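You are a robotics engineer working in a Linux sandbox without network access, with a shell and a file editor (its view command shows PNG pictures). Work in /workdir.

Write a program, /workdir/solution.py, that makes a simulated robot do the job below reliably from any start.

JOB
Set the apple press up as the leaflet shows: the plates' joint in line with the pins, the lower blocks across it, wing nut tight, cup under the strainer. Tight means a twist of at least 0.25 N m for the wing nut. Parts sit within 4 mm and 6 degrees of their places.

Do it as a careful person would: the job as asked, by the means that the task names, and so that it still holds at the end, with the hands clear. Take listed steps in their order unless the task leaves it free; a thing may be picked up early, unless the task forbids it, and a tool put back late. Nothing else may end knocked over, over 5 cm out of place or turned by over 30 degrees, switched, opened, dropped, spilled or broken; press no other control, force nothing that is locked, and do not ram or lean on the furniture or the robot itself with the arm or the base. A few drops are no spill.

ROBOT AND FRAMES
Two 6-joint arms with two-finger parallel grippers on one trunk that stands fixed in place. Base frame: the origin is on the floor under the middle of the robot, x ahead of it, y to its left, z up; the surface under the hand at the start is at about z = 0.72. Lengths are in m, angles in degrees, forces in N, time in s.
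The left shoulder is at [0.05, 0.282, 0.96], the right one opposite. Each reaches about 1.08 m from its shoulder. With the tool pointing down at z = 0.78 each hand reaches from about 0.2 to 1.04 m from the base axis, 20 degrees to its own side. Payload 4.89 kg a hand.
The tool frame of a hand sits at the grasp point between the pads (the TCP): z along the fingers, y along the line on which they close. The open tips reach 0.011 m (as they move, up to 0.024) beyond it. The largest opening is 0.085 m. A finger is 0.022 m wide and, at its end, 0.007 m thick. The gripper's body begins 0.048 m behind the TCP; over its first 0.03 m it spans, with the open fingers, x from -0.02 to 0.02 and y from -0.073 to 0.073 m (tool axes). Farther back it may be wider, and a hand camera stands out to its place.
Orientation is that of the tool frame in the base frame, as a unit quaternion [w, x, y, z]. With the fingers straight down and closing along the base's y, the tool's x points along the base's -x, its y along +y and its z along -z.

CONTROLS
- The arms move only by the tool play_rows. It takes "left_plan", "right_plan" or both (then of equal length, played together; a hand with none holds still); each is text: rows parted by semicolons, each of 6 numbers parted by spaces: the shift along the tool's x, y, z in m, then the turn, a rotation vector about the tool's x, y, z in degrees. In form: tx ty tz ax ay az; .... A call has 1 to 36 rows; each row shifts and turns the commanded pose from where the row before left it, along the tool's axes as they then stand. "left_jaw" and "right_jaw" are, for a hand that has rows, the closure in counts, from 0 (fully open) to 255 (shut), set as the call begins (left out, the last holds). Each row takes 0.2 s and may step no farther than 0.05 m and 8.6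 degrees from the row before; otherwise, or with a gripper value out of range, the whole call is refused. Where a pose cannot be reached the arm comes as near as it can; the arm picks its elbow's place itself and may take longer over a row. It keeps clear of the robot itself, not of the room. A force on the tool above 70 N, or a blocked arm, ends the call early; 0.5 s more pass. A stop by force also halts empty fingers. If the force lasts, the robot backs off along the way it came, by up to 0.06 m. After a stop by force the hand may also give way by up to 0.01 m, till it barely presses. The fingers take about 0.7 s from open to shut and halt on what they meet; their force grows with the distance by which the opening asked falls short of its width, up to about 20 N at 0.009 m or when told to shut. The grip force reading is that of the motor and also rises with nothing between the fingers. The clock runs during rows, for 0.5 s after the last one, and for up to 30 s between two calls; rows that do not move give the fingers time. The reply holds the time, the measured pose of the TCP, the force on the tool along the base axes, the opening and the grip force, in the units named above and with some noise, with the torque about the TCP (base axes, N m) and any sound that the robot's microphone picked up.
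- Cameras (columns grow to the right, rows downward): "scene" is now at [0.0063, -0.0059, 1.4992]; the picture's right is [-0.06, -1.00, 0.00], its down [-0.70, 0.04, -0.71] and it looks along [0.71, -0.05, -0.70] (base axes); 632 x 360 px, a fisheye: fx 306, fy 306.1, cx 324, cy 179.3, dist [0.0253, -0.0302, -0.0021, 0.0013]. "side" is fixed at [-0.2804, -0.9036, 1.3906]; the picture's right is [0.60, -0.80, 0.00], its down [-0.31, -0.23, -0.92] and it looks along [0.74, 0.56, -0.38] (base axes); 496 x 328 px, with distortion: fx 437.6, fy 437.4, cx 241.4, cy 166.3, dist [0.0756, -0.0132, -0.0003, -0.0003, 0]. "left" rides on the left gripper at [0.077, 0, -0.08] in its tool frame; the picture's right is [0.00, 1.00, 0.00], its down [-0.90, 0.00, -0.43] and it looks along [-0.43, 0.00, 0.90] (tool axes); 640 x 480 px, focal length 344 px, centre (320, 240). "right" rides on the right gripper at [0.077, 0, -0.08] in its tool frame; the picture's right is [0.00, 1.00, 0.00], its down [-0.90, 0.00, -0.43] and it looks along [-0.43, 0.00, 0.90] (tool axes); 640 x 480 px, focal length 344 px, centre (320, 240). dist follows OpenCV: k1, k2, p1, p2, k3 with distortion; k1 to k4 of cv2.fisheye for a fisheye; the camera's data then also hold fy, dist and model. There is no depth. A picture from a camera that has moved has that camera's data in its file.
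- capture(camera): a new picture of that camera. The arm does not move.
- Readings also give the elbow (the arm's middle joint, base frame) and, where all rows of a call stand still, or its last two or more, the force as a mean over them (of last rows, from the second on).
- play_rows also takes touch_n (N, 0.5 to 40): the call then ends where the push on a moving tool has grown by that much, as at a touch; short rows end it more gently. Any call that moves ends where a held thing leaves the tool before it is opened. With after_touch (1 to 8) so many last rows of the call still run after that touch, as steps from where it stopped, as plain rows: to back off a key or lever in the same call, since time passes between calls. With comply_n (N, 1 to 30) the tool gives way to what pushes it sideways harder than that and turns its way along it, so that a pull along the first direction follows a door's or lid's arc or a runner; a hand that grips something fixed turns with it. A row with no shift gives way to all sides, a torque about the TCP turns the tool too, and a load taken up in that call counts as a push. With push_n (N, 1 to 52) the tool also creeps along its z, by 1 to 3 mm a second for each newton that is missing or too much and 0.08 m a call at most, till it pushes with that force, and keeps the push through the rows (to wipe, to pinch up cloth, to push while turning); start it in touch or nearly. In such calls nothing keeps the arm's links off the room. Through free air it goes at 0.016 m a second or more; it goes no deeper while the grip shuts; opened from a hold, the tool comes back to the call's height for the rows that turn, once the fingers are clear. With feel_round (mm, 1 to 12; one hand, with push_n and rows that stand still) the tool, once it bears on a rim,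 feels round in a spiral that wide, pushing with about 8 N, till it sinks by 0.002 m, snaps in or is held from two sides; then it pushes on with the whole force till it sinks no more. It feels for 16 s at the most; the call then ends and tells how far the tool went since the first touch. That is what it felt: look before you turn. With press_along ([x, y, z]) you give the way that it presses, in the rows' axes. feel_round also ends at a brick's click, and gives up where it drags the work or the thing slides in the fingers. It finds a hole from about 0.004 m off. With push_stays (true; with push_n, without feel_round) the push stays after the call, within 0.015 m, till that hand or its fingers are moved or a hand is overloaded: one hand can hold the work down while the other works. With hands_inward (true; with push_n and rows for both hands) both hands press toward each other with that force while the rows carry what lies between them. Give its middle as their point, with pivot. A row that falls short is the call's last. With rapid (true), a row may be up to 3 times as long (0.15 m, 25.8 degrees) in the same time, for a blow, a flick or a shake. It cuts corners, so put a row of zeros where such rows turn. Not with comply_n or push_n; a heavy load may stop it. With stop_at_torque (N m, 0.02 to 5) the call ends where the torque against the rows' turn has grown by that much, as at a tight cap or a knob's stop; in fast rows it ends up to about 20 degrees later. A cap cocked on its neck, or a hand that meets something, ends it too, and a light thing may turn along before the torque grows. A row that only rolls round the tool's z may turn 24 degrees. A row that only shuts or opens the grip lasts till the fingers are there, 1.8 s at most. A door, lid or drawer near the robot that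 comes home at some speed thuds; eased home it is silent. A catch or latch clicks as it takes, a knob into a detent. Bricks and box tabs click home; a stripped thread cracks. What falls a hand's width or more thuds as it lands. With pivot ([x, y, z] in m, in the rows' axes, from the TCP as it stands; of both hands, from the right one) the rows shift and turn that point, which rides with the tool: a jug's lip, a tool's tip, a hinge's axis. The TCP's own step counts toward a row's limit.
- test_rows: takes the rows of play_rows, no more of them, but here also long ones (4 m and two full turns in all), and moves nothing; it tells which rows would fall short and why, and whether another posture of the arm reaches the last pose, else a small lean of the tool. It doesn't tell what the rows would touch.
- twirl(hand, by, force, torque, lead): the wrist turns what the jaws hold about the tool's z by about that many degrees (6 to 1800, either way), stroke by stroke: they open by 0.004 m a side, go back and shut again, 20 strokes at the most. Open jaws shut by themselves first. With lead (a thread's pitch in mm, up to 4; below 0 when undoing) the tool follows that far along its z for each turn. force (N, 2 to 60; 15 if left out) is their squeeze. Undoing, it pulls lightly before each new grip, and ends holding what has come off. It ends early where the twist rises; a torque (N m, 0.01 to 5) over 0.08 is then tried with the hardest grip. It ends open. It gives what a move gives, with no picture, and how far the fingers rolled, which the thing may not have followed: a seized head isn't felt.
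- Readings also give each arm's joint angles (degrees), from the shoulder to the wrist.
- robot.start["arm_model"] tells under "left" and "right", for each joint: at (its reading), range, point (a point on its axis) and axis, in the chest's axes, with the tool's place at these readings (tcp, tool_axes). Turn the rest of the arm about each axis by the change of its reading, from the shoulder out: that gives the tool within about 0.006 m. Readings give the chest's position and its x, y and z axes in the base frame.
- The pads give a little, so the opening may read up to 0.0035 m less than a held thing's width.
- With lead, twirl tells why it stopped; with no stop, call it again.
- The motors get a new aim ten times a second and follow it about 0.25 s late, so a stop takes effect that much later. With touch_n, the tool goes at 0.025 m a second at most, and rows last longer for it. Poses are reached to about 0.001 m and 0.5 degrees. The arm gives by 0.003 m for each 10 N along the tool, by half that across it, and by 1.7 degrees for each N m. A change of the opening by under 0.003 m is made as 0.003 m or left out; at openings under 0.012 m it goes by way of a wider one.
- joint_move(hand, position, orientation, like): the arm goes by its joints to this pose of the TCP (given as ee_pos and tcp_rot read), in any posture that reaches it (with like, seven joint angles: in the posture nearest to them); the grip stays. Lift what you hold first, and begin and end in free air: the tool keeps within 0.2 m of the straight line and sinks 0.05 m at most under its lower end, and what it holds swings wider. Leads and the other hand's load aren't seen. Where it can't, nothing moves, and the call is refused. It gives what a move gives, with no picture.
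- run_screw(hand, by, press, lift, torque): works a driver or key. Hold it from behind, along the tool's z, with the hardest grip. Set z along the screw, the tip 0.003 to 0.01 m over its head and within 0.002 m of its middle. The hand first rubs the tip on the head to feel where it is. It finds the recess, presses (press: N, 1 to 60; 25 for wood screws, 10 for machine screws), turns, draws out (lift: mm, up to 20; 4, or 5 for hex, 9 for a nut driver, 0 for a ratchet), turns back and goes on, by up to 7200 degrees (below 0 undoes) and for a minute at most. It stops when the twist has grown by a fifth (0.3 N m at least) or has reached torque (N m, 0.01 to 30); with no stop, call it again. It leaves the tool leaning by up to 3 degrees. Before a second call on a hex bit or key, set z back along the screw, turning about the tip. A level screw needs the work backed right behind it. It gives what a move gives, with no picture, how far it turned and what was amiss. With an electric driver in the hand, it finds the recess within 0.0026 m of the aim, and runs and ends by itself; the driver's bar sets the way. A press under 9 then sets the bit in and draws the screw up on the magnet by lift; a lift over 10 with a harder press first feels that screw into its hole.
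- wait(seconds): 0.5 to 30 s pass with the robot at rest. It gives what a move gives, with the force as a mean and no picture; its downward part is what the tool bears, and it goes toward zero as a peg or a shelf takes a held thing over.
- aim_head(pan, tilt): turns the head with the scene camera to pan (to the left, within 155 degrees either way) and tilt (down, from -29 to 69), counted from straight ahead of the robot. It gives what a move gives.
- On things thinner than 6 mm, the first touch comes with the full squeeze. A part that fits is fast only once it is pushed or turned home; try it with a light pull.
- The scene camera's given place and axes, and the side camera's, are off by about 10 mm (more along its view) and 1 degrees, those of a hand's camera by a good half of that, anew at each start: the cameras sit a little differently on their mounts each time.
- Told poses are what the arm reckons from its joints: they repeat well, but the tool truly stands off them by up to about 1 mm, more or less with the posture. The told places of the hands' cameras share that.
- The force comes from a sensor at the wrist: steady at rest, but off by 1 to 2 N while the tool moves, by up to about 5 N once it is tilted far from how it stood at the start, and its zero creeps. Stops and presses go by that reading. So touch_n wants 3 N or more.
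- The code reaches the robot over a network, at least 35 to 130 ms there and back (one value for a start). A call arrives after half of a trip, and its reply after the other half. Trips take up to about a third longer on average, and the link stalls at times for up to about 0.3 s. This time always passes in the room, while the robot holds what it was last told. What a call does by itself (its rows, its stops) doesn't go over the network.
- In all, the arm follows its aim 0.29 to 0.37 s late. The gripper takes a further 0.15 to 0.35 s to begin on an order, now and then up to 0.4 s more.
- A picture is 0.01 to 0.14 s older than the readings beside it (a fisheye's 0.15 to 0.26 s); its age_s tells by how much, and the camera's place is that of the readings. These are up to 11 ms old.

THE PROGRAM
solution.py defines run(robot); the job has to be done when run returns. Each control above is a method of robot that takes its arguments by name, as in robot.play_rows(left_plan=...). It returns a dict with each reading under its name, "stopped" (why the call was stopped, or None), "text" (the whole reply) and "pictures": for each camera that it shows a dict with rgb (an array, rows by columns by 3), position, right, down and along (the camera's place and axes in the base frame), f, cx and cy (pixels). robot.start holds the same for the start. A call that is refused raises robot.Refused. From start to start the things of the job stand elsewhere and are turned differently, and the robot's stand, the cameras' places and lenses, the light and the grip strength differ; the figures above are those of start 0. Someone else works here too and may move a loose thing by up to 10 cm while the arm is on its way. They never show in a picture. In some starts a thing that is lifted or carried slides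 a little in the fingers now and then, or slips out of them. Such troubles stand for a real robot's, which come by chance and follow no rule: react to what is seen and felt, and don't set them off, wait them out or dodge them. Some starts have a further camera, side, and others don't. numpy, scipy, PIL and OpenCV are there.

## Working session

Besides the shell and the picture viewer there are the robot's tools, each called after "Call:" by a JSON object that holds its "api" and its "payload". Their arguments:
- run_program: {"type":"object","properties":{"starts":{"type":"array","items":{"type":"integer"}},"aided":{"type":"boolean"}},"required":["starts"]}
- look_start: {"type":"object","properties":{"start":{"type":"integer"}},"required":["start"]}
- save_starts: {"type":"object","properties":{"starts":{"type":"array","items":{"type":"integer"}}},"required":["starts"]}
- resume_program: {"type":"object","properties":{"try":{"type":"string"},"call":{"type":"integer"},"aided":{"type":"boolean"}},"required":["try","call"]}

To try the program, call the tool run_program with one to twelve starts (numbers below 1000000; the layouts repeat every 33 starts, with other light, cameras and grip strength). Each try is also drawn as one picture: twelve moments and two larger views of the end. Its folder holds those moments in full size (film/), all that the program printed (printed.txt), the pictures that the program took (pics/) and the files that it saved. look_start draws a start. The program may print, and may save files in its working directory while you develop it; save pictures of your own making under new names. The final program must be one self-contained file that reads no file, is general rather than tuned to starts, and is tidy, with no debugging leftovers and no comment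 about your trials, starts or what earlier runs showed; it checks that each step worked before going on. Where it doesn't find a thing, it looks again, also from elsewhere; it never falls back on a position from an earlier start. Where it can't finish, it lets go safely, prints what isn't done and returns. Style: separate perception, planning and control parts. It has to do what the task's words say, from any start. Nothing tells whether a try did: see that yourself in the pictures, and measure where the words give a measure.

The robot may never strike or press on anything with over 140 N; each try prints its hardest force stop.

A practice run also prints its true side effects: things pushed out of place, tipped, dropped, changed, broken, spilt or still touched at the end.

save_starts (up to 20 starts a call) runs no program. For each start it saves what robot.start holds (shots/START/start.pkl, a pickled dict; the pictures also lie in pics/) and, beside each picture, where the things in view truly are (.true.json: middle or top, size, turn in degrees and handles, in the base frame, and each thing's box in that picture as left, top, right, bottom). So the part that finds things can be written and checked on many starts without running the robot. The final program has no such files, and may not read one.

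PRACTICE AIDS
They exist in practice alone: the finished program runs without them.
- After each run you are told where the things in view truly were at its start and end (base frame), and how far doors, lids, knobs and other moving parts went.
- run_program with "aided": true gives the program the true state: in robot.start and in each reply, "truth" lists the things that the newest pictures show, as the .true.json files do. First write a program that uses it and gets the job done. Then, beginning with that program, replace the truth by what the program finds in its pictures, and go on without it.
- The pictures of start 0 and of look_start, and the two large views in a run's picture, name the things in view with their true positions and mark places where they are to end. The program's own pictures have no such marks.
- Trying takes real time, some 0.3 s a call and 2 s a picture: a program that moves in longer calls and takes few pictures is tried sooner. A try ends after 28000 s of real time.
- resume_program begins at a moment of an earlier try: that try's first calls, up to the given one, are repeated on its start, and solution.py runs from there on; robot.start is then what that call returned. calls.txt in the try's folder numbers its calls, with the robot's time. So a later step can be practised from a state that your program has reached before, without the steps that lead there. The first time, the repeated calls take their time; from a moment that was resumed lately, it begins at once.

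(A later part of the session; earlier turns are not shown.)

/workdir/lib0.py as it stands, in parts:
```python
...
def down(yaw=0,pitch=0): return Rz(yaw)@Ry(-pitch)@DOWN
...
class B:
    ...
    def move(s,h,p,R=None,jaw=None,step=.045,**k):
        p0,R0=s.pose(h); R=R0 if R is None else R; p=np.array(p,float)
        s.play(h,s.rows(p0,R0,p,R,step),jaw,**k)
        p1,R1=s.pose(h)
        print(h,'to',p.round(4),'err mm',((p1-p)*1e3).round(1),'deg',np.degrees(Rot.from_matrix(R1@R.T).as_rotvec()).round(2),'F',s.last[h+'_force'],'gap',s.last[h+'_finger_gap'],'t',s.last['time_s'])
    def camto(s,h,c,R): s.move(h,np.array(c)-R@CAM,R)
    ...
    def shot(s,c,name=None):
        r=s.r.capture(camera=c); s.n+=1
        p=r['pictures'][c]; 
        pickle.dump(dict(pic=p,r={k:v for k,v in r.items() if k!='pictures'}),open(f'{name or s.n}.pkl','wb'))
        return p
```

View /workdir/tmp/a.png

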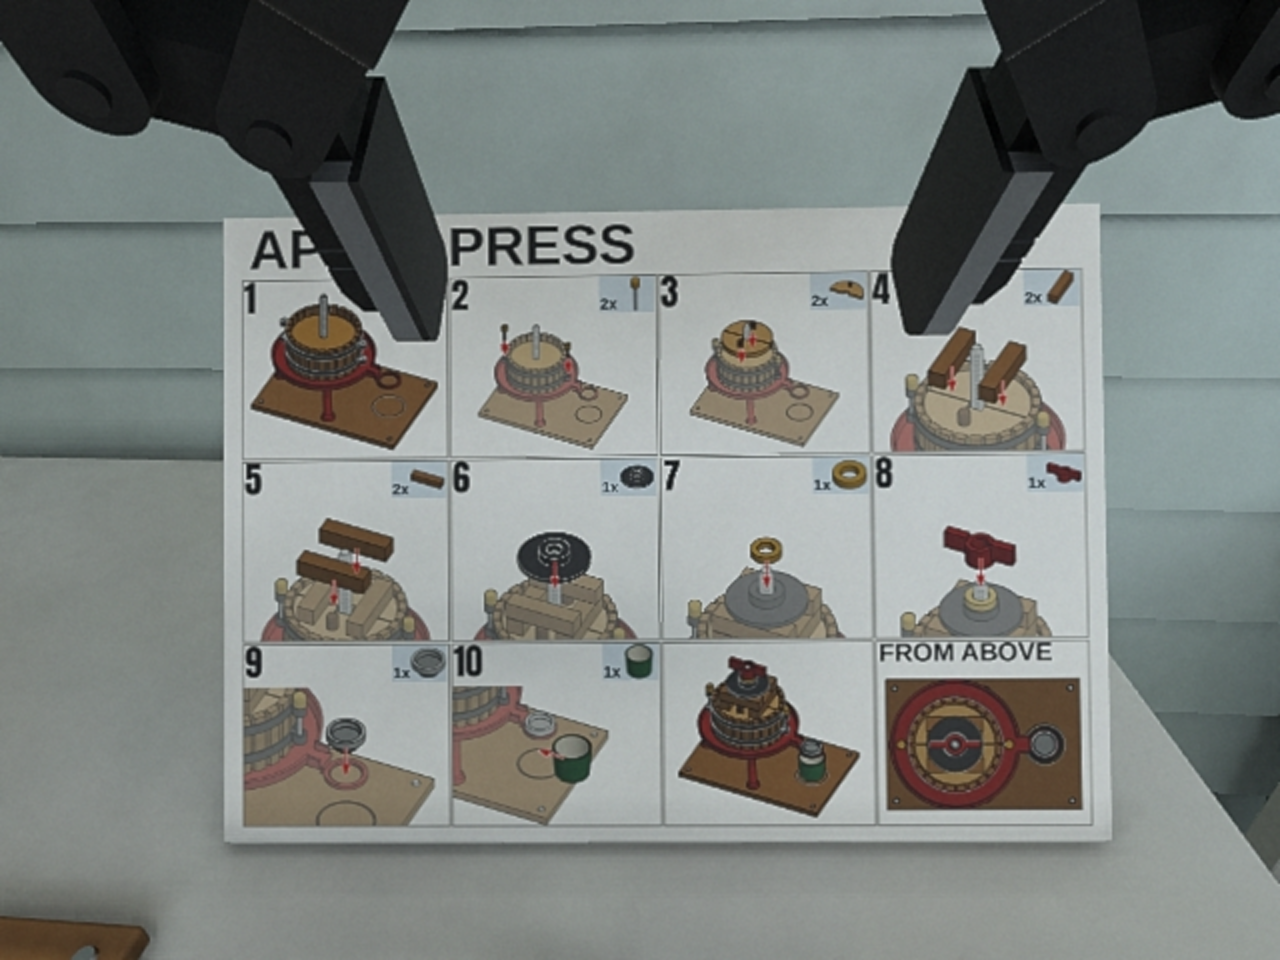

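View /workdir/tmp/b.png

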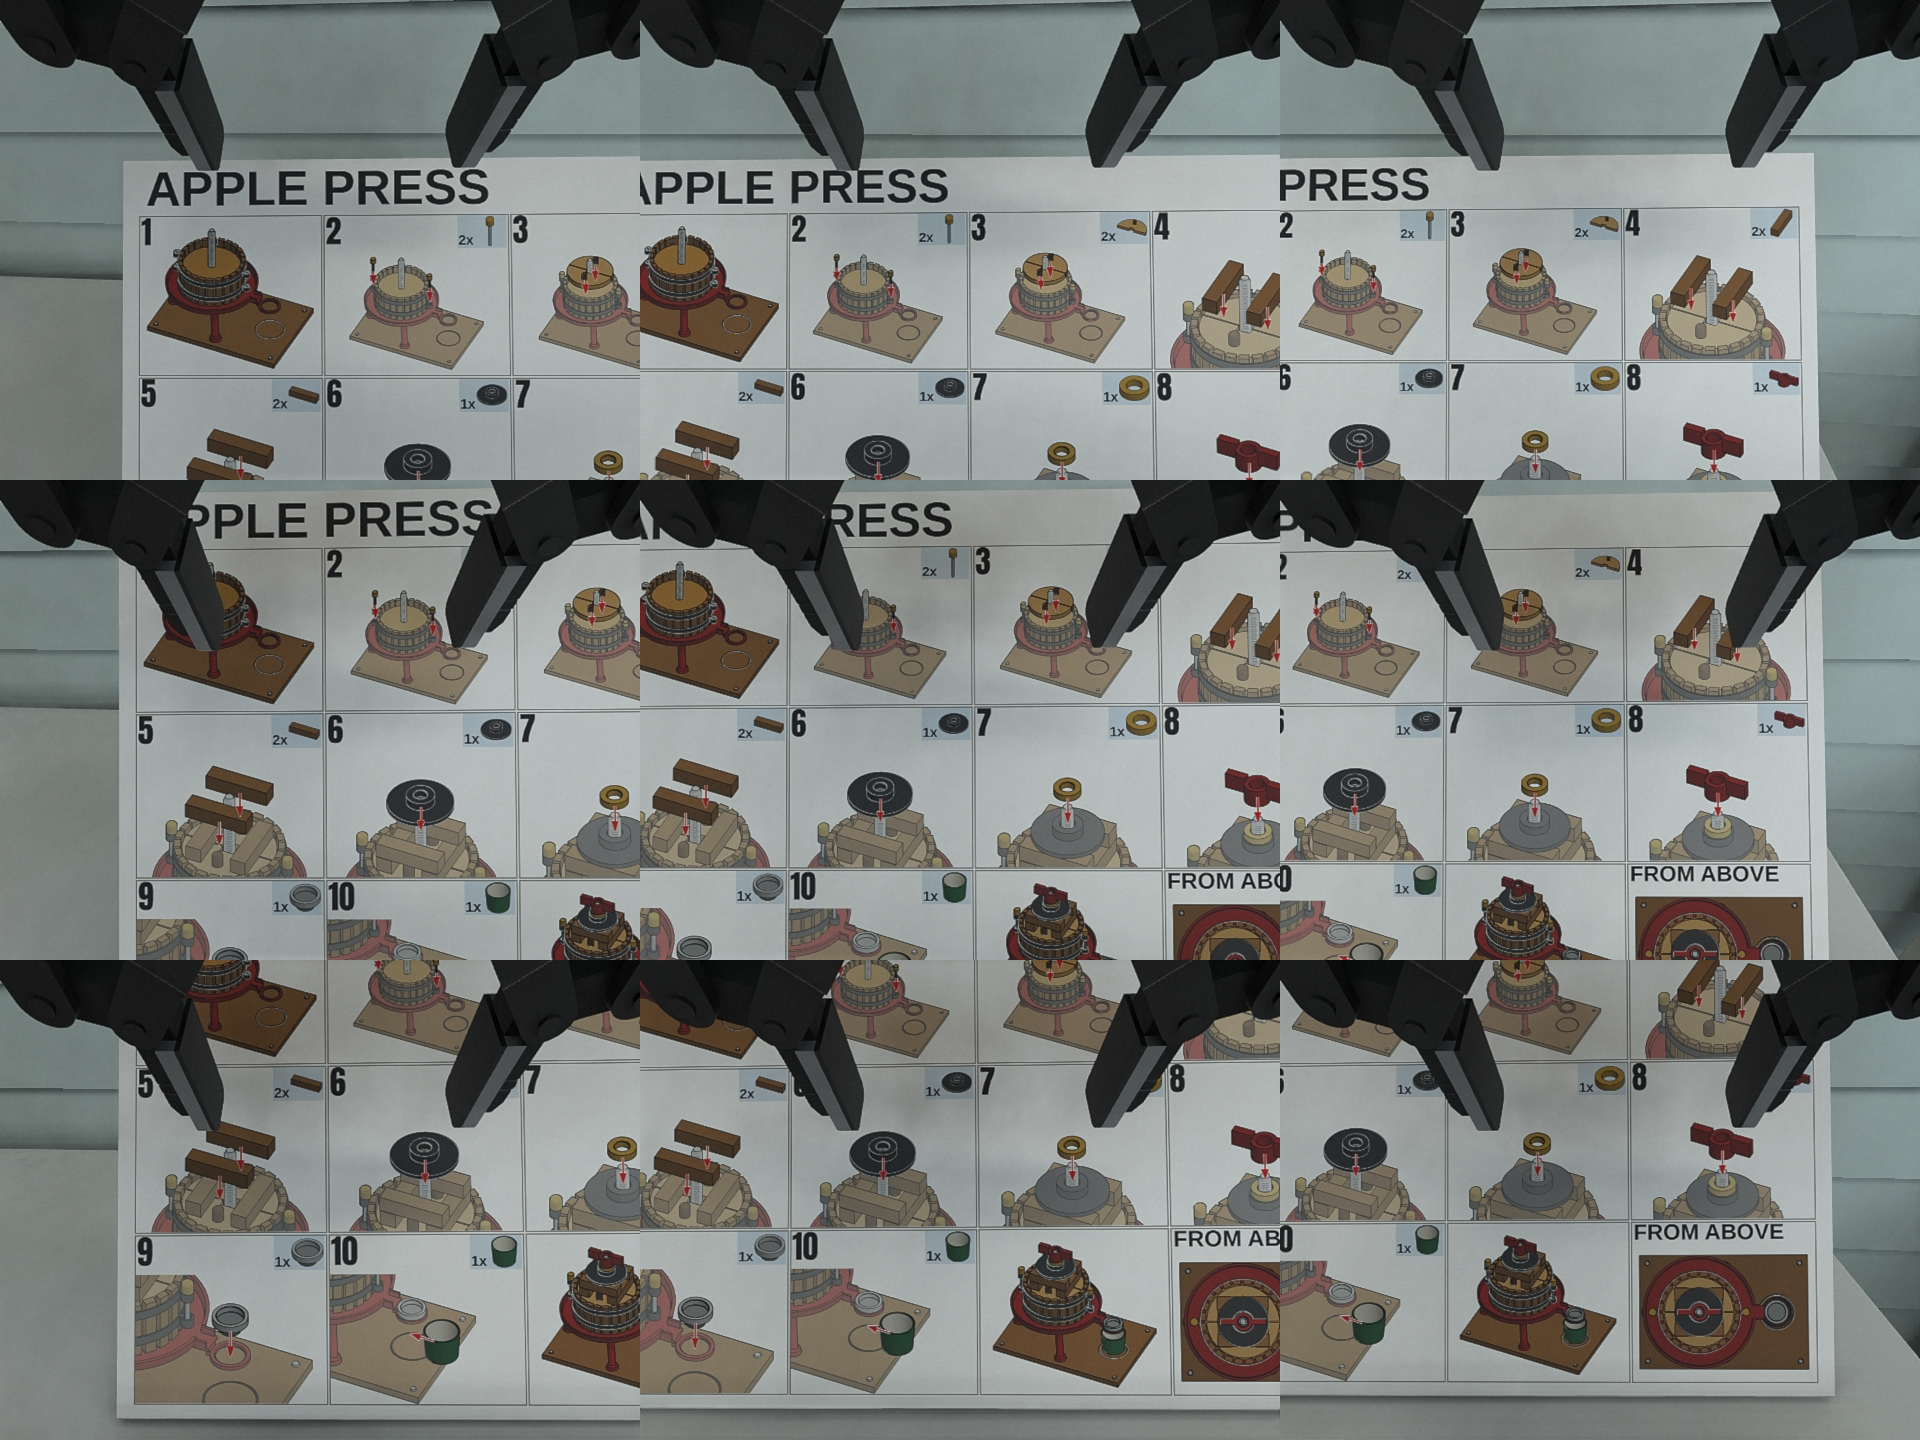

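```bash
cd /workdir; cat > solution.py <<'E'
import sys,os
sys.path.insert(0,'/workdir')
from lib0 import *
def run(robot):
    b=B(robot)
    R=down(4,35)
    b.camto('right',[0.66,-0.385,1.03],R)
    for i,(x,y,z) in enumerate([(0.775,-0.515,0.865),(0.7755,-0.518,0.866),(0.805,-0.42,0.87-.0+0.02),(0.86,-0.525,1.0),(0.815,-0.225,0.935)]):
        if i==2: continue
        b.camto('right',[x-.04,y,z+.03],R)
        b.camto('right',[x,y,z],R)
        b.shot('right',f'l{i}')
        b.camto('right',[x-.04,y,z+.03],R)
    b.camto('right',[0.66,-0.385,1.1],R)
    b.move('right',[0.6,-0.2,1.1],down(0,0))
    R=down(0,-25.5)
    for i,(x,y,z) in enumerate([(0.72,0.0,1.2),(0.72,0.02,1.12),(0.72,-0.09,1.08),(0.72,0.10,1.08)]):
        b.camto('right',[x,y,z],R); b.shot('right',f'p{i}')
    R=down(0,30)
    b.camto('right',[0.45,0,1.1],R)
    for i,(x,y,z) in enumerate([(0.45,0.0,1.0),(0.48,-0.1,0.93),(0.48,0.12,0.93)]):
        b.camto('right',[x,y,z],R); b.shot('right',f'q{i}')
    R=down(0,0)
    b.camto('right',[0.40,0,1.0],R)
    for t in robot.start['truth']:
        pass
    for n,(x,y) in dict(nut=(.486,.013),block=(.452,-.094),cup=(.52,-.344),strainer=(.64,-.297),washer=(.686,-.189)).items():
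        b.move('right',[x+.03,y,0.9],R); b.move('right',[x+.03,y,0.79 if n in('strainer','washer','nut') else 0.80],R); b.shot('right',n); b.move('right',[x+.03,y,0.9],R)
    b.move('right',[0.5,-.4,1.0],R)
    for n,(x,y) in dict(disc=(.484,.302),pins=(.568,.416),plate=(.733,.363)).items():
        b.move('left',[x+.03,y,0.9],R); b.move('left',[x+.03,y,0.82 if n=='pins' else 0.80],R); b.shot('left',n); b.move('left',[x+.03,y,0.9],R)
    print(b.last['truth'])
E
```

```text
(no output)
```

Call:
{"api": "run_program", "payload": {"starts": [1], "aided": true}}

```text
start 1: the program ran to its end; ended at 77 s after 68 calls; force stops 0; side effects: none; picture: runs/005_start1/film.png
truly, at the start (base frame, m): basket pin middle [0.546, 0.425, 0.757], turned -111.0 degrees; basket pin middle [0.59, 0.408, 0.757], turned -111.0 degrees; half plate middle [0.655, 0.228, 0.736], turned 6.0 degrees; half plate middle [0.733, 0.363, 0.736], turned 4.0 degrees; oak block middle [0.676, -0.429, 0.731], turned -12.0 degrees; oak block middle [0.452, -0.094, 0.731], turned 102.0 degrees; oak block middle [0.661, -0.521, 0.731], turned 64.0 degrees; oak block middle [0.733, -0.314, 0.731], turned 118.0 degrees; iron pressure disc middle [0.484, 0.302, 0.729], turned -109.0 degrees; brass washer middle [0.686, -0.189, 0.724], turned 84.0 degrees; little strainer middle [0.64, -0.297, 0.73], turned 166.0 degrees; green enamel cup middle [0.52, -0.344, 0.744], turned -136.0 degrees; wing nut middle [0.486, 0.013, 0.735], turned -32.0 degrees; leaflet middle [0.942, -0.366, 0.853], turned -86.0 degrees; pin holder middle [0.568, 0.416, 0.737], turned -21.0 degrees
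truly, at the end (base frame, m): basket pin middle [0.546, 0.425, 0.757], turned -111.0 degrees; basket pin middle [0.59, 0.408, 0.757], turned -111.0 degrees; half plate middle [0.655, 0.228, 0.736], turned 6.0 degrees; half plate middle [0.733, 0.363, 0.736], turned 4.0 degrees; oak block middle [0.676, -0.429, 0.731], turned -12.0 degrees; oak block middle [0.452, -0.094, 0.731], turned 102.0 degrees; oak block middle [0.661, -0.521, 0.731], turned 64.0 degrees; oak block middle [0.733, -0.314, 0.731], turned 118.0 degrees; iron pressure disc middle [0.484, 0.302, 0.729], turned -109.0 degrees; brass washer middle [0.686, -0.189, 0.724], turned 84.0 degrees; little strainer middle [0.64, -0.297, 0.73], turned 166.0 degrees; green enamel cup middle [0.52, -0.344, 0.744], turned -136.0 degrees; wing nut middle [0.486, 0.013, 0.735], turned -32.0 degrees; pin holder middle [0.568, 0.416, 0.737], turned -21.0 degrees
deg [0. 0. 0.] F [-0.5, -0.1, 0.6] gap 0.0852 t 71.4
left to [0.598 0.416 0.9  ] err mm [-0.4  0.1  0. ] deg [ 0.   -0.11  0.  ] F [-0.2, 0.0, -0.1] gap 0.0852 t 72.8
left to [0.763 0.363 0.9  ] err mm [ 0.2 -0.7 -0.5] deg [ 0.11  0.23 -0.11] F [-0.4, -0.1, -0.1] gap 0.0852 t 74.3
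left to [0.763 0.363 0.8  ] err mm [0.2 0.6 0.1] deg [ 0.   -0.11  0.46] F [-0.3, 0.0, 0.4] gap 0.0852 t 75.6
left to [0.763 0.363 0.9  ] err mm [ 0.1 -0.2 -0.3] deg [ 0.   -0.11  0.  ] F [-0.1, 0.0, -0.4] gap 0.0852 t 77.0
[{'name': 'basket pin', 'centre': [0.546, 0.425, 0.757], 'size': [0.015, 0.015, 0.066], 'yaw': -111.0, 'tilt': 0, 'foot_top_z': [0.724, 0.79]}, {'name': 'basket pin', 'centre': [0.59, 0.408, 0.757], 'size': [0.015, 0.015, 0.066], 'yaw': -111.0, 'tilt': 0, 'foot_top_z': [0.724, 0.79]}, {'name': 'half plate', 'centre': [0.655, 0.228, 0.736], 'size': [0.128, 0.063, 0.032], 'yaw': 6.0, 'tilt': 0, 'foot_top_z': [0.72, 0.752]}, {'name': 'half plate', 'centre': [0.733, 0.363, 0.736], 'size': [0.128, 0.063, 0.032], 'yaw': 4.0, 'tilt': 0, 'foot_top_z': [0.72, 0.752]}, {'name': 'oak block', 'centre': [0.676, -0.429, 0.731], 'size': [0.09, 0.022, 0.022], 'yaw': -12.0, 'tilt': 0, 'foot_top_z': [0.72, 0.742]}, {'name': 'oak block', 'centre': [0.452, -0.094, 0.731], 'size': [0.09, 0.022, 0.022], 'yaw': 102.0, 'tilt': 0, 'foot_top_z': [0.72, 0.742]}, {'name': 'oak block', 'centre': [0.661, -0.521, 0.731], 'size': [0.09, 0.022, 0.022], 'yaw': 64.0, 'tilt': 0, 'foot_top_z': [0.72, 0.742]}, {'name': 'oak block', 'centre': [0.733, -0.314, 0.731], 'size': [0.09, 0.022, 0.022], 'yaw': 118.0, 'tilt': 0, 'foot_top_z': [0.72, 0.742]}, {'name': 'iron pressure disc', 'centre': [0.484, 0.302, 0.729], 'size': [0.09, 0.09, 0.018], 'yaw': -109.0, 'tilt': 0, 'foot_top_z': [0.72, 0.738]}, {'name': 'brass washer', 'centre': [0.686, -0.189, 0.724], 'size': [0.034, 0.034, 0.009], 'yaw': 84.0, 'tilt': 0, 'foot_top_z': [0.72, 0.729]}, {'name': 'little strainer', 'centre': [0.64, -0.297, 0.73], 'size': [0.043, 0.043, 0.021], 'yaw': 166.0, 'tilt': 0, 'foot_top_z': [0.72, 0.741]}, {'name':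 'green enamel cup', 'centre': [0.52, -0.344, 0.744], 'size': [0.056, 0.055, 0.048], 'yaw': -136.0, 'tilt': 0, 'foot_top_z': [0.72, 0.768]}, {'name': 'wing nut', 'centre': [0.486, 0.013, 0.735], 'size': [0.08, 0.032, 0.03], 'yaw': -32.0, 'tilt': 0, 'foot_top_z': [0.72, 0.75]}, {'name': 'pin holder', 'centre': [0.568, 0.416, 0.737], 'size': [0.09, 0.04, 0.034], 'yaw': -21.0, 'tilt': 0, 'foot_top_z': [0.72, 0.754]}]
```

```bash
cd /workdir; cat > mv.py <<'E'
import pickle,cv2,numpy as np,sys
def load(run,n): return pickle.load(open(f'{run}/{n}.pkl','rb'))['pic']
def grid(ims,cols,out,sc=1):
    ims=list(ims)
    while len(ims)%cols: ims.append(ims[0]*0)
    g=np.vstack([np.hstack(ims[i:i+cols]) for i in range(0,len(ims),cols)])
    if sc!=1:g=cv2.resize(g,None,fx=sc,fy=sc,interpolation=cv2.INTER_CUBIC if sc>1 else cv2.INTER_AREA)
    cv2.imwrite(out,g)
def gam(im,g=.7): return (255*(im/255.)**g).astype(np.uint8)
if __name__=='__main__':
    run,out,cols,sc=sys.argv[1:5]
    grid([gam(load(run,n)['rgb'][::-1,::-1,::-1]) for n in sys.argv[5:]],int(cols),out,float(sc))
E
python3 mv.py runs/005_start1 tmp/a.png 2 1.5 l0 l3 l4 p0;python3 mv.py runs/005_start1 tmp/b.png 3 1 p1 p2 p3 q0 q1 q2; python3 mv.py runs/005_start1 tmp/c.png 3 1 nut block cup strainer washer disc pins plate
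```

```text
(no output)
```

View /workdir/tmp/a.png

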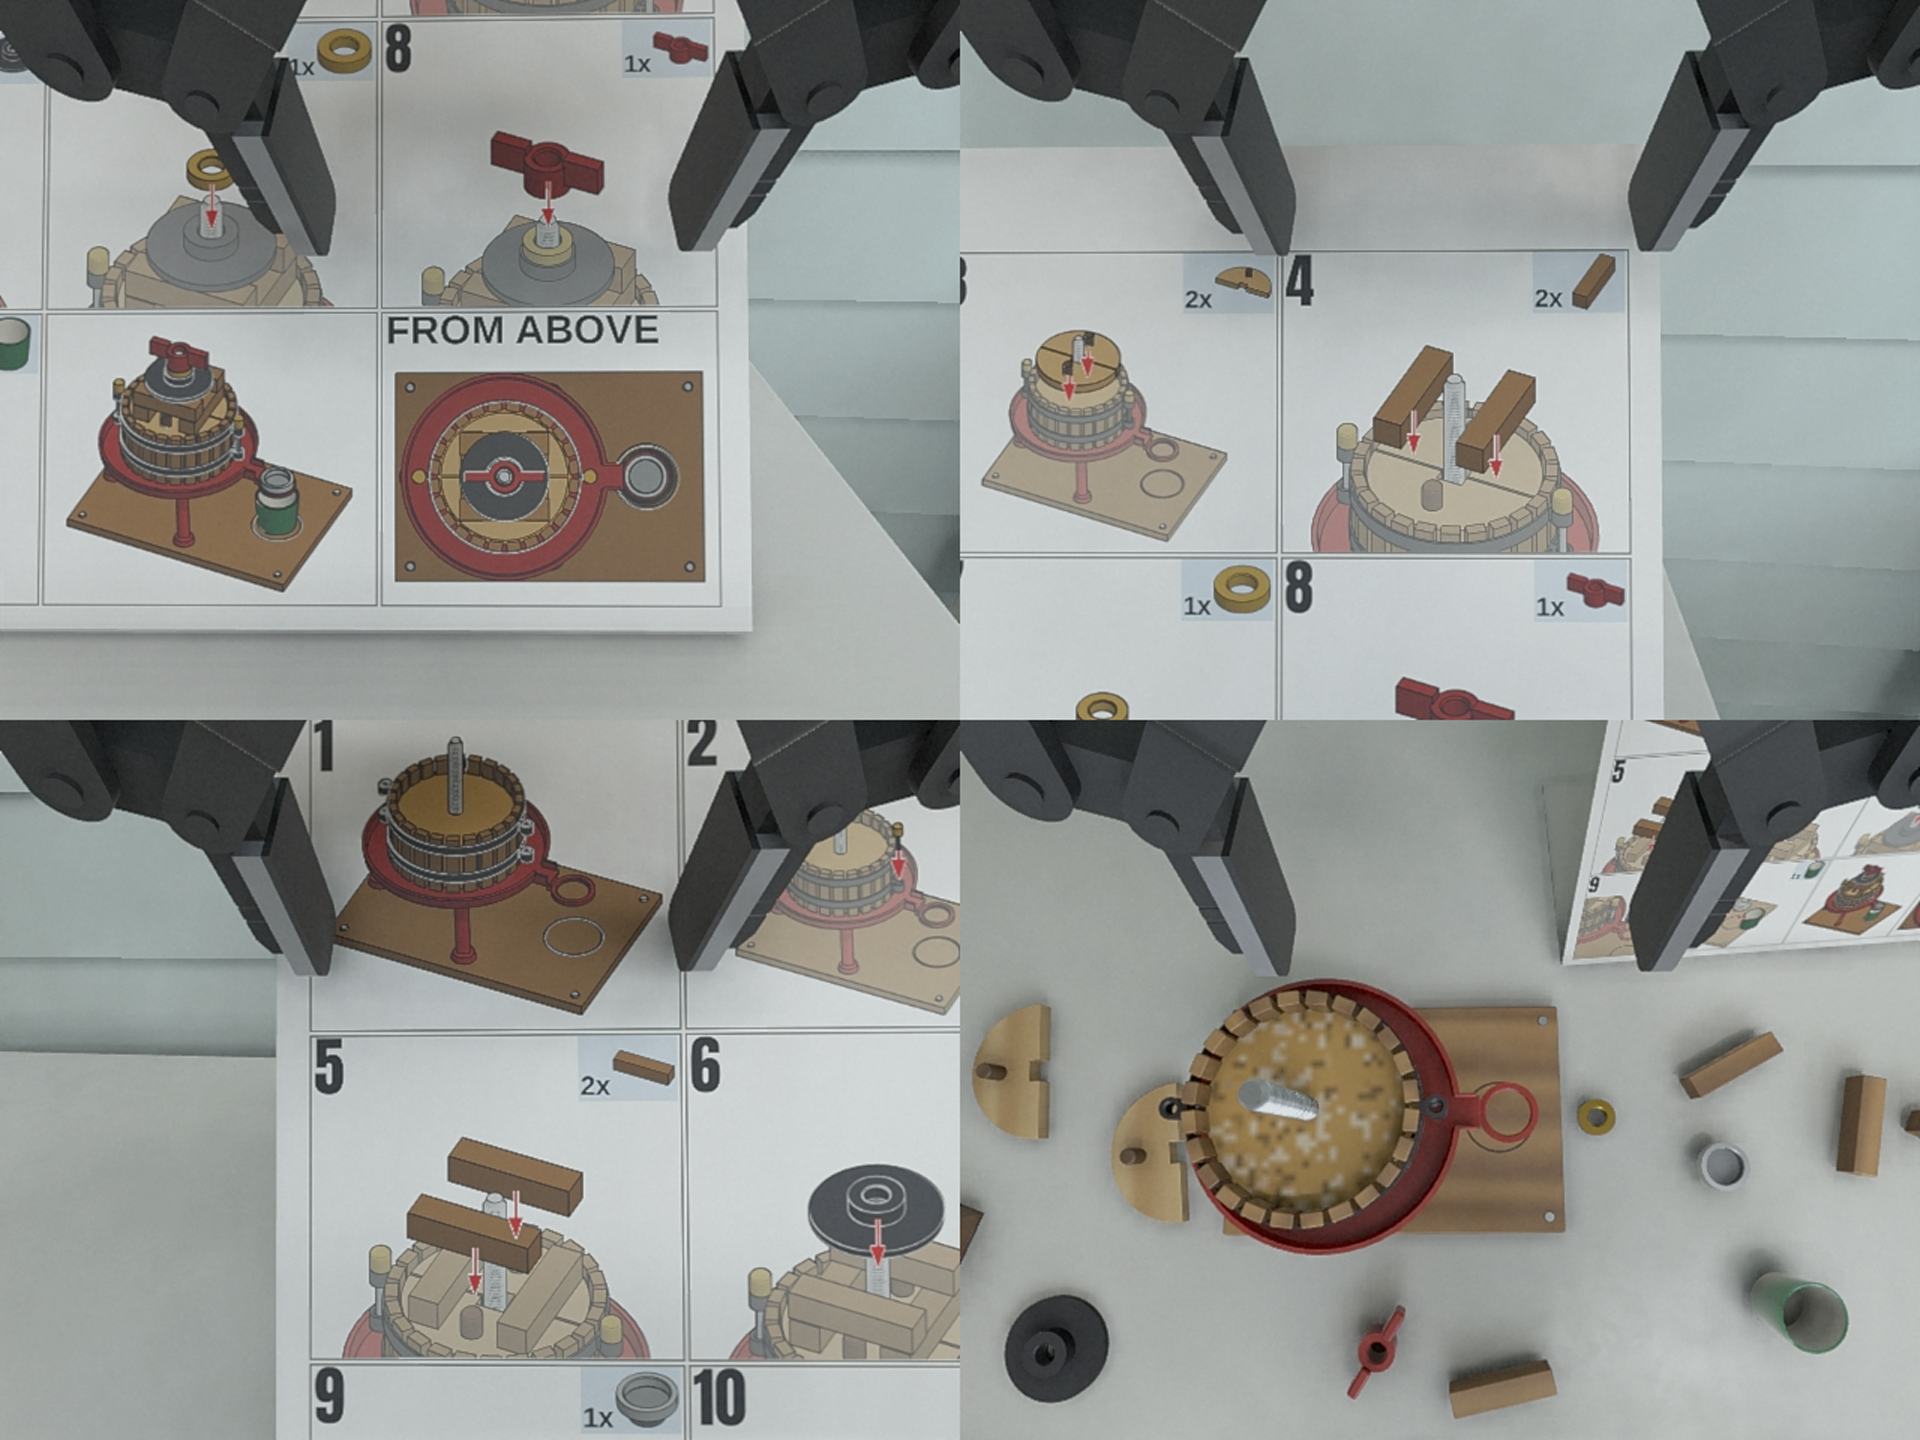

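View /workdir/tmp/b.png

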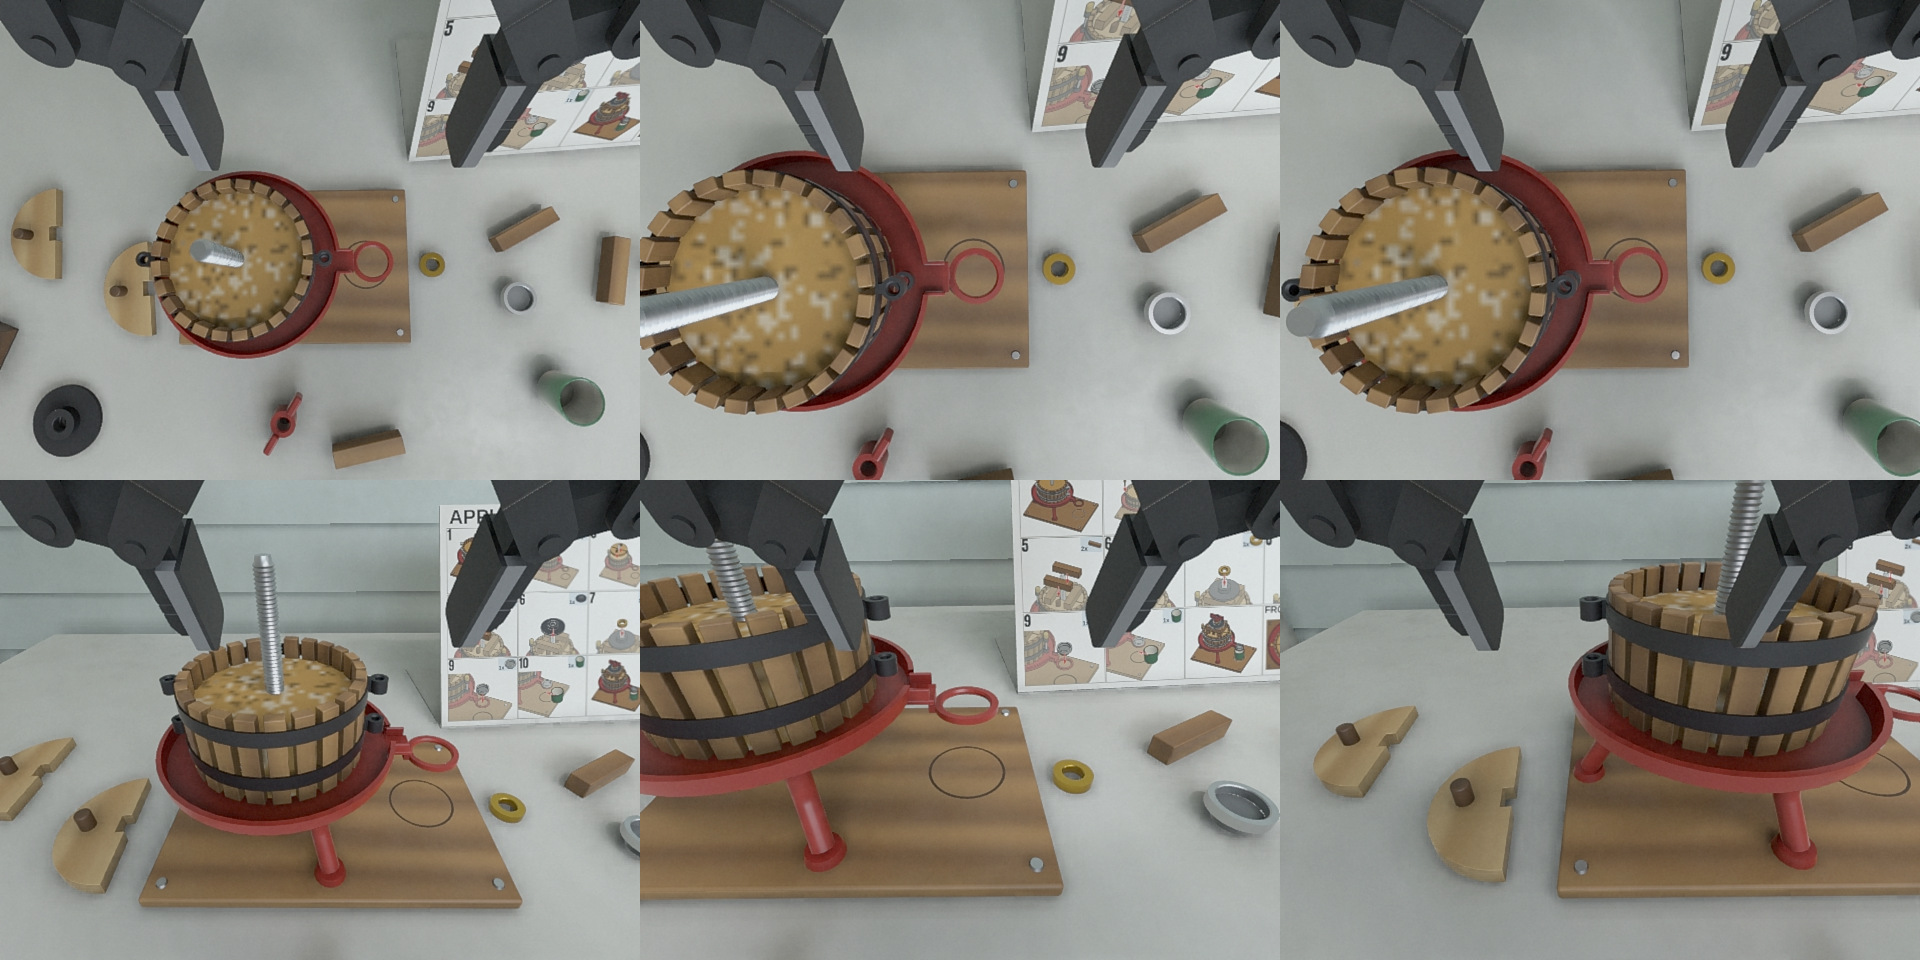

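View /workdir/tmp/c.png

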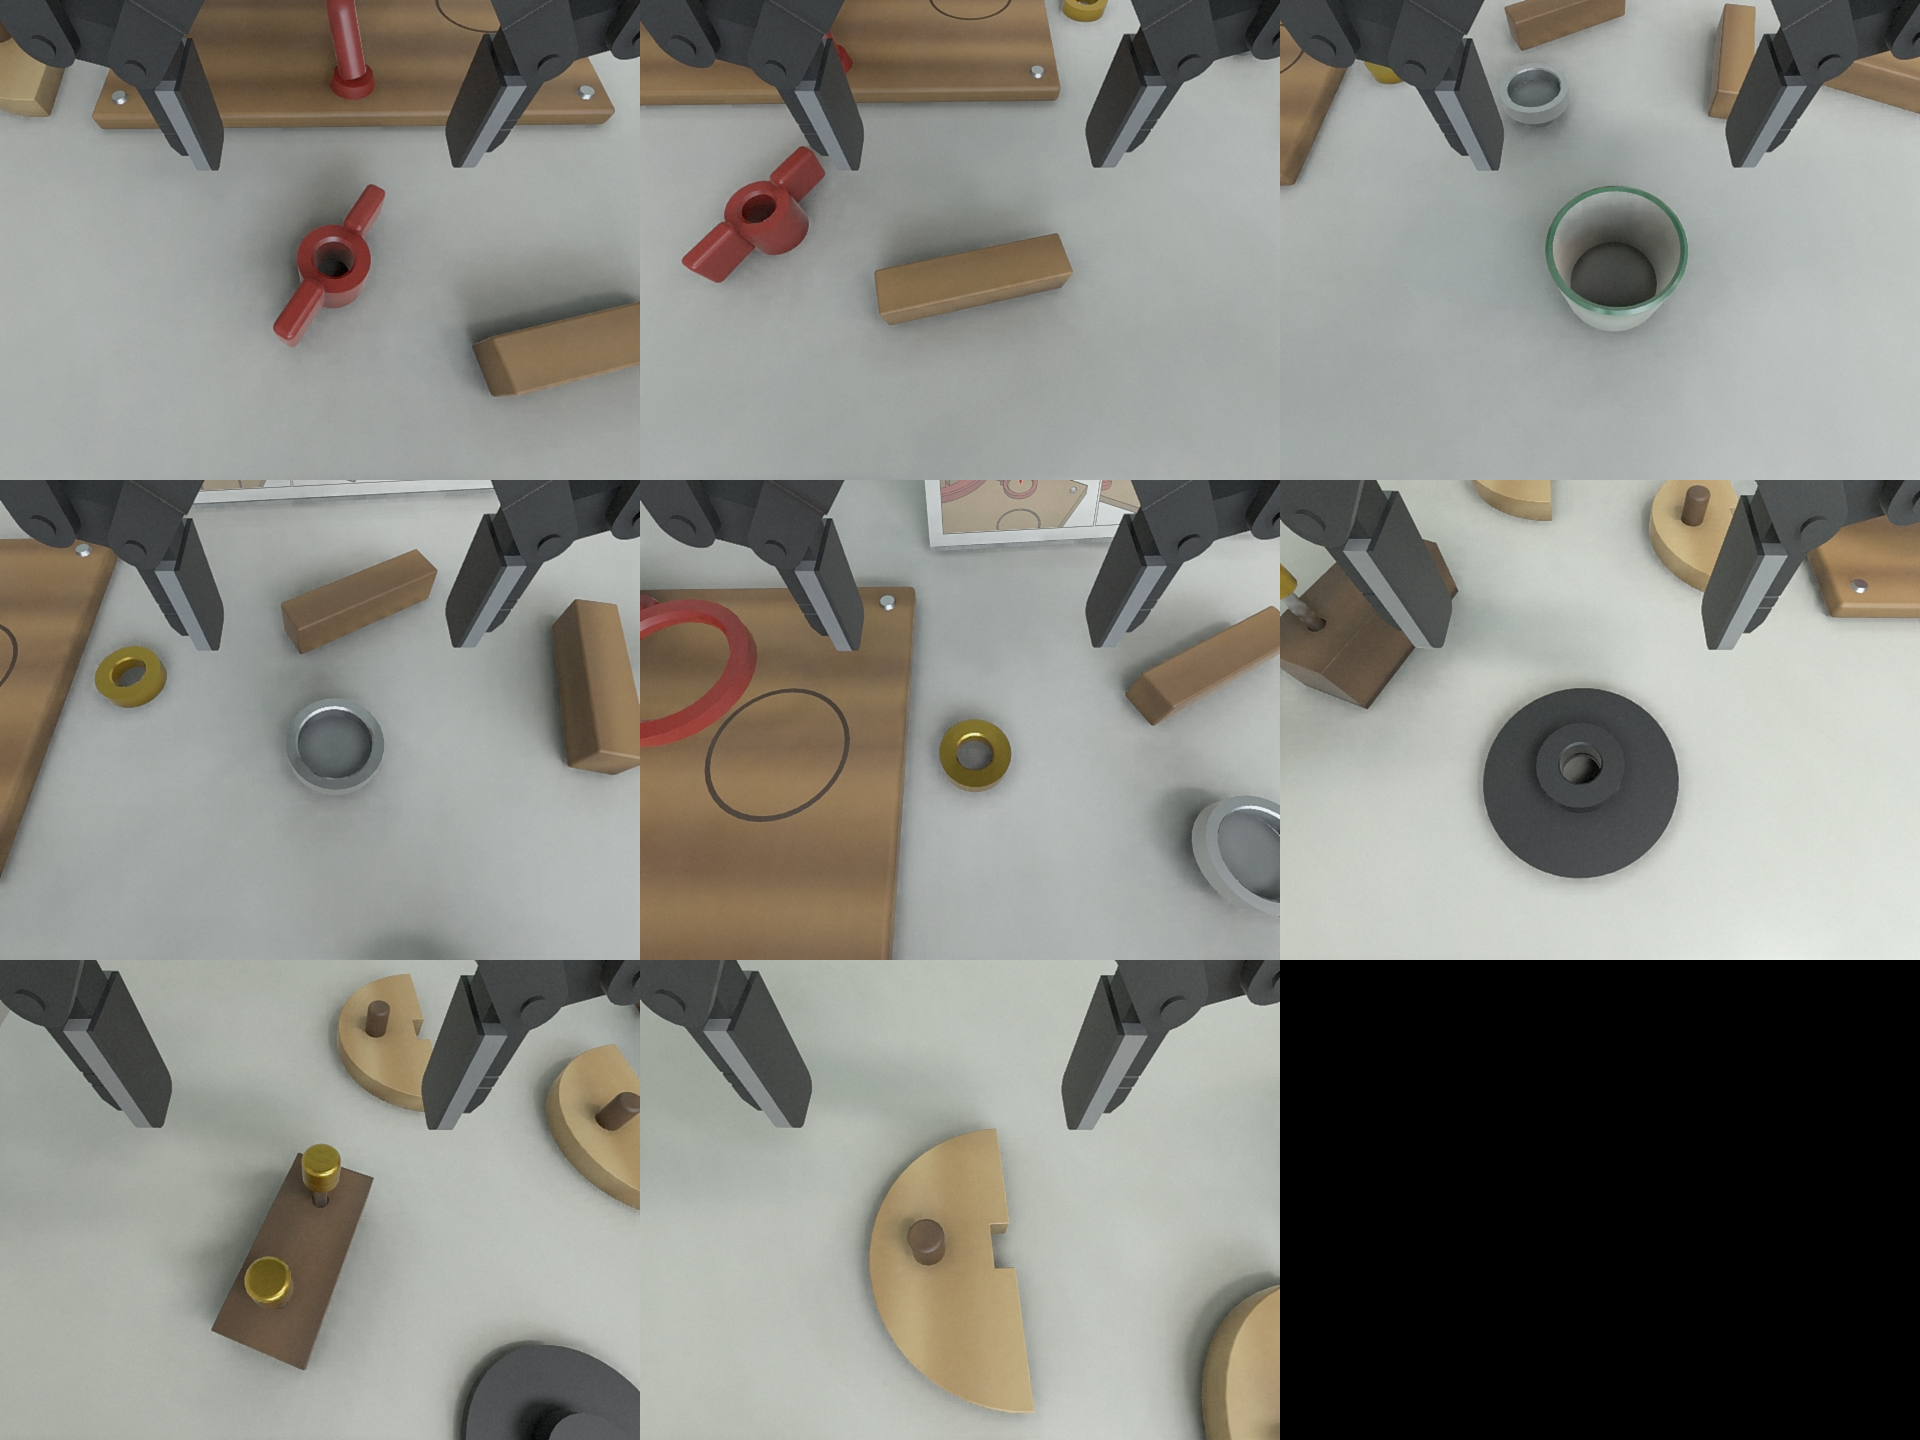

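```bash
cd /workdir; cat > tmp/tr2.py <<'E'
import json,glob,collections,numpy as np,pickle,cv2
def ray(p,u,v):
    x=cv2.fisheye.undistortPoints(np.array([[[u,v]]],float),np.array([[p['f'],0,p['cx']],[0,p['fy'],p['cy']],[0,0,1]]),p['dist'])[0,0]
    return x[0]*p['right']+x[1]*p['down']+p['along']
for s in range(33):
    T={}
    for f in glob.glob(f'shots/{s}/pics/*.true.json'):
        for t in json.load(open(f))['things']: T[(t['name'],tuple(t['centre']))]=t
    p=pickle.load(open(f'shots/{s}/start.pkl','rb'))['pictures']['scene']
    im=p['rgb'].astype(float)
    red=(im[...,0]>2.2*im[...,1])&(im[...,0]>40)
    n,l,st,c=cv2.connectedComponentsWithStats(cv2.morphologyEx(red.astype(np.uint8),cv2.MORPH_CLOSE,np.ones((3,3))))
    k=1+st[1:,4].argmax(); d=ray(p,*c[k]); P=p['position']+d*(0.8-p['position'][2])/d[2]; P[0]+=.05;P[1]+=.02
    dl=lambda c:np.hypot(c[0]-.06,c[1]-.42); dr=lambda c:np.hypot(c[0]-.06,c[1]+.42)
    o=f'{s} press~{P[:2].round(2)} L{dl(P):.2f} R{dr(P):.2f} |'
    for t in T.values():
        c=t['centre']
        if min(dl(c),dr(c))>0.86 and t['name']!='leaflet': o+=f" {t['name']} {c[:2]} L{dl(c):.2f} R{dr(c):.2f};"
    print(o)
E
python3 tmp/tr2.py; python3 - <<'E'
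import sys; sys.path.insert(0,'/workdir')
from mv import *
im=gam(load('/workdir/runs/005_start1','l0')['rgb'][::-1,::-1,::-1])
cv2.imwrite('/workdir/tmp/a.png',cv2.resize(im[240:395,255:475],None,fx=6,fy=6,interpolation=cv2.INTER_CUBIC))
E
```

```text
0 press~[0.8  0.01] L0.85 R0.86 | iron pressure disc [0.9, 0.201] L0.87 R1.04; little strainer [0.912, -0.131] L1.01 R0.90;
1 press~[0.7  0.06] L0.73 R0.79 |
2 press~[0.74 0.01] L0.79 R0.80 | half plate [0.888, -0.004] L0.93 R0.93;
3 press~[0.83 0.02] L0.87 R0.89 | oak block [0.931, -0.555] L1.31 R0.88; iron pressure disc [0.989, 0.399] L0.93 R1.24;
4 press~[0.74 0.01] L0.79 R0.81 | half plate [0.968, 0.404] L0.91 R1.23; half plate [0.929, 0.063] L0.94 R0.99;
5 press~[ 0.91 -0.05] L0.97 R0.93 | half plate [0.993, 0.19] L0.96 R1.11; little strainer [0.948, -0.493] L1.27 R0.89;
6 press~[0.73 0.15] L0.72 R0.88 | half plate [0.966, 0.271] L0.92 R1.14; brass washer [0.896, 0.098] L0.90 R0.98;
7 press~[ 0.82 -0.04] L0.88 R0.85 | half plate [0.988, -0.01] L1.02 R1.01; oak block [0.982, -0.459] L1.27 R0.92;
8 press~[ 0.78 -0.1 ] L0.89 R0.79 | oak block [0.885, -0.666] L1.36 R0.86; iron pressure disc [1.028, 0.104] L1.02 R1.10;
9 press~[0.78 0.12] L0.78 R0.90 | half plate [1.054, 0.256] L1.01 R1.20; brass washer [0.973, -0.259] L1.14 R0.93; green enamel cup [0.986, -0.174] L1.10 R0.96;
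10 press~[0.77 0.  ] L0.82 R0.83 | iron pressure disc [1.022, 0.101] L1.01 R1.09;
11 press~[ 0.8 -0.1] L0.91 R0.81 | half plate [1.053, 0.044] L1.06 R1.10;
12 press~[0.84 0.02] L0.88 R0.89 | half plate [1.07, 0.226] L1.03 R1.20; iron pressure disc [0.989, 0.4] L0.93 R1.24; green enamel cup [0.944, -0.318] L1.15 R0.89; wing nut [0.941, -0.436] L1.23 R0.88;
13 press~[0.81 0.08] L0.83 R0.90 | half plate [0.986, 0.252] L0.94 R1.14; oak block [0.963, -0.386] L1.21 R0.90;
14 press~[ 0.79 -0.07] L0.88 R0.81 | half plate [0.956, 0.008] L0.99 R0.99;
15 press~[ 0.68 -0.07] L0.79 R0.72 |
16 press~[0.67 0.03] L0.73 R0.76 |
17 press~[0.78 0.07] L0.80 R0.87 | iron pressure disc [0.984, 0.144] L0.96 R1.08;
18 press~[ 0.86 -0.05] L0.93 R0.88 | half plate [1.043, 0.103] L1.03 R1.11; oak block [0.939, -0.471] L1.25 R0.88; green enamel cup [0.922, -0.319] L1.14 R0.87;
19 press~[ 0.83 -0.06] L0.91 R0.86 | oak block [0.965, -0.542] L1.32 R0.91; iron pressure disc [1.036, 0.118] L1.02 R1.11; little strainer [0.943, -0.392] L1.20 R0.88;
20 press~[0.74 0.23] L0.71 R0.95 | half plate [0.94, 0.393] L0.88 R1.20; iron pressure disc [0.92, 0.537] L0.87 R1.29; little strainer [0.92, -0.021] L0.97 R0.95;
21 press~[0.71 0.1 ] L0.72 R0.83 | oak block [0.836, -0.006] L0.89 R0.88; iron pressure disc [0.931, 0.406] L0.87 R1.20;
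22 press~[0.61 0.5 ] L0.55 R1.07 | oak block [0.982, 0.04] L1.00 R1.03; oak block [0.95, 0.369] L0.89 R1.19; oak block [0.928, 0.201] L0.90 R1.07;
23 press~[ 0.83 -0.  ] L0.88 R0.88 | half plate [1.02, 0.135] L1.00 R1.11; oak block [0.946, -0.382] L1.20 R0.89; oak block [0.913, -0.256] L1.09 R0.87;
24 press~[0.84 0.1 ] L0.84 R0.94 | half plate [1.039, 0.166] L1.01 R1.14; iron pressure disc [0.922, 0.482] L0.86 R1.25;
25 press~[0.71 0.03] L0.76 R0.79 | green enamel cup [0.912, -0.093] L0.99 R0.91;
26 press~[0.87 0.01] L0.91 R0.92 | half plate [1.008, 0.148] L0.99 R1.11; oak block [0.932, -0.474] L1.25 R0.87; green enamel cup [0.926, -0.28] L1.11 R0.88;
27 press~[ 0.85 -0.03] L0.91 R0.88 | half plate [0.963, 0.182] L0.93 R1.09; iron pressure disc [1.023, -0.018] L1.06 R1.04;
28 press~[ 0.8  -0.04] L0.87 R0.83 | half plate [0.955, 0.136] L0.94 R1.05; iron pressure disc [0.965, 0.312] L0.91 R1.16; wing nut [0.91, -0.21] L1.06 R0.88;
29 press~[ 0.86 -0.04] L0.92 R0.88 | oak block [1.019, -0.578] L1.38 R0.97; iron pressure disc [0.969, 0.207] L0.93 R1.10;
30 press~[0.8  0.07] L0.82 R0.89 | half plate [0.922, 0.372] L0.86 R1.17; oak block [0.945, -0.395] L1.20 R0.89; iron pressure disc [1.012, 0.159] L0.99 R1.11;
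31 press~[0.78 0.02] L0.83 R0.84 | half plate [0.997, 0.208] L0.96 R1.13; iron pressure disc [1.042, 0.334] L0.99 R1.24;
32 press~[0.83 0.01] L0.88 R0.88 | half plate [0.909, 0.216] L0.87 R1.06; oak block [0.971, -0.408] L1.23 R0.91; oak block [0.923, -0.641] L1.37 R0.89; iron pressure disc [0.92, 0.427] L0.86 R1.21; little strainer [0.921, -0.327] L1.14 R0.87;
```

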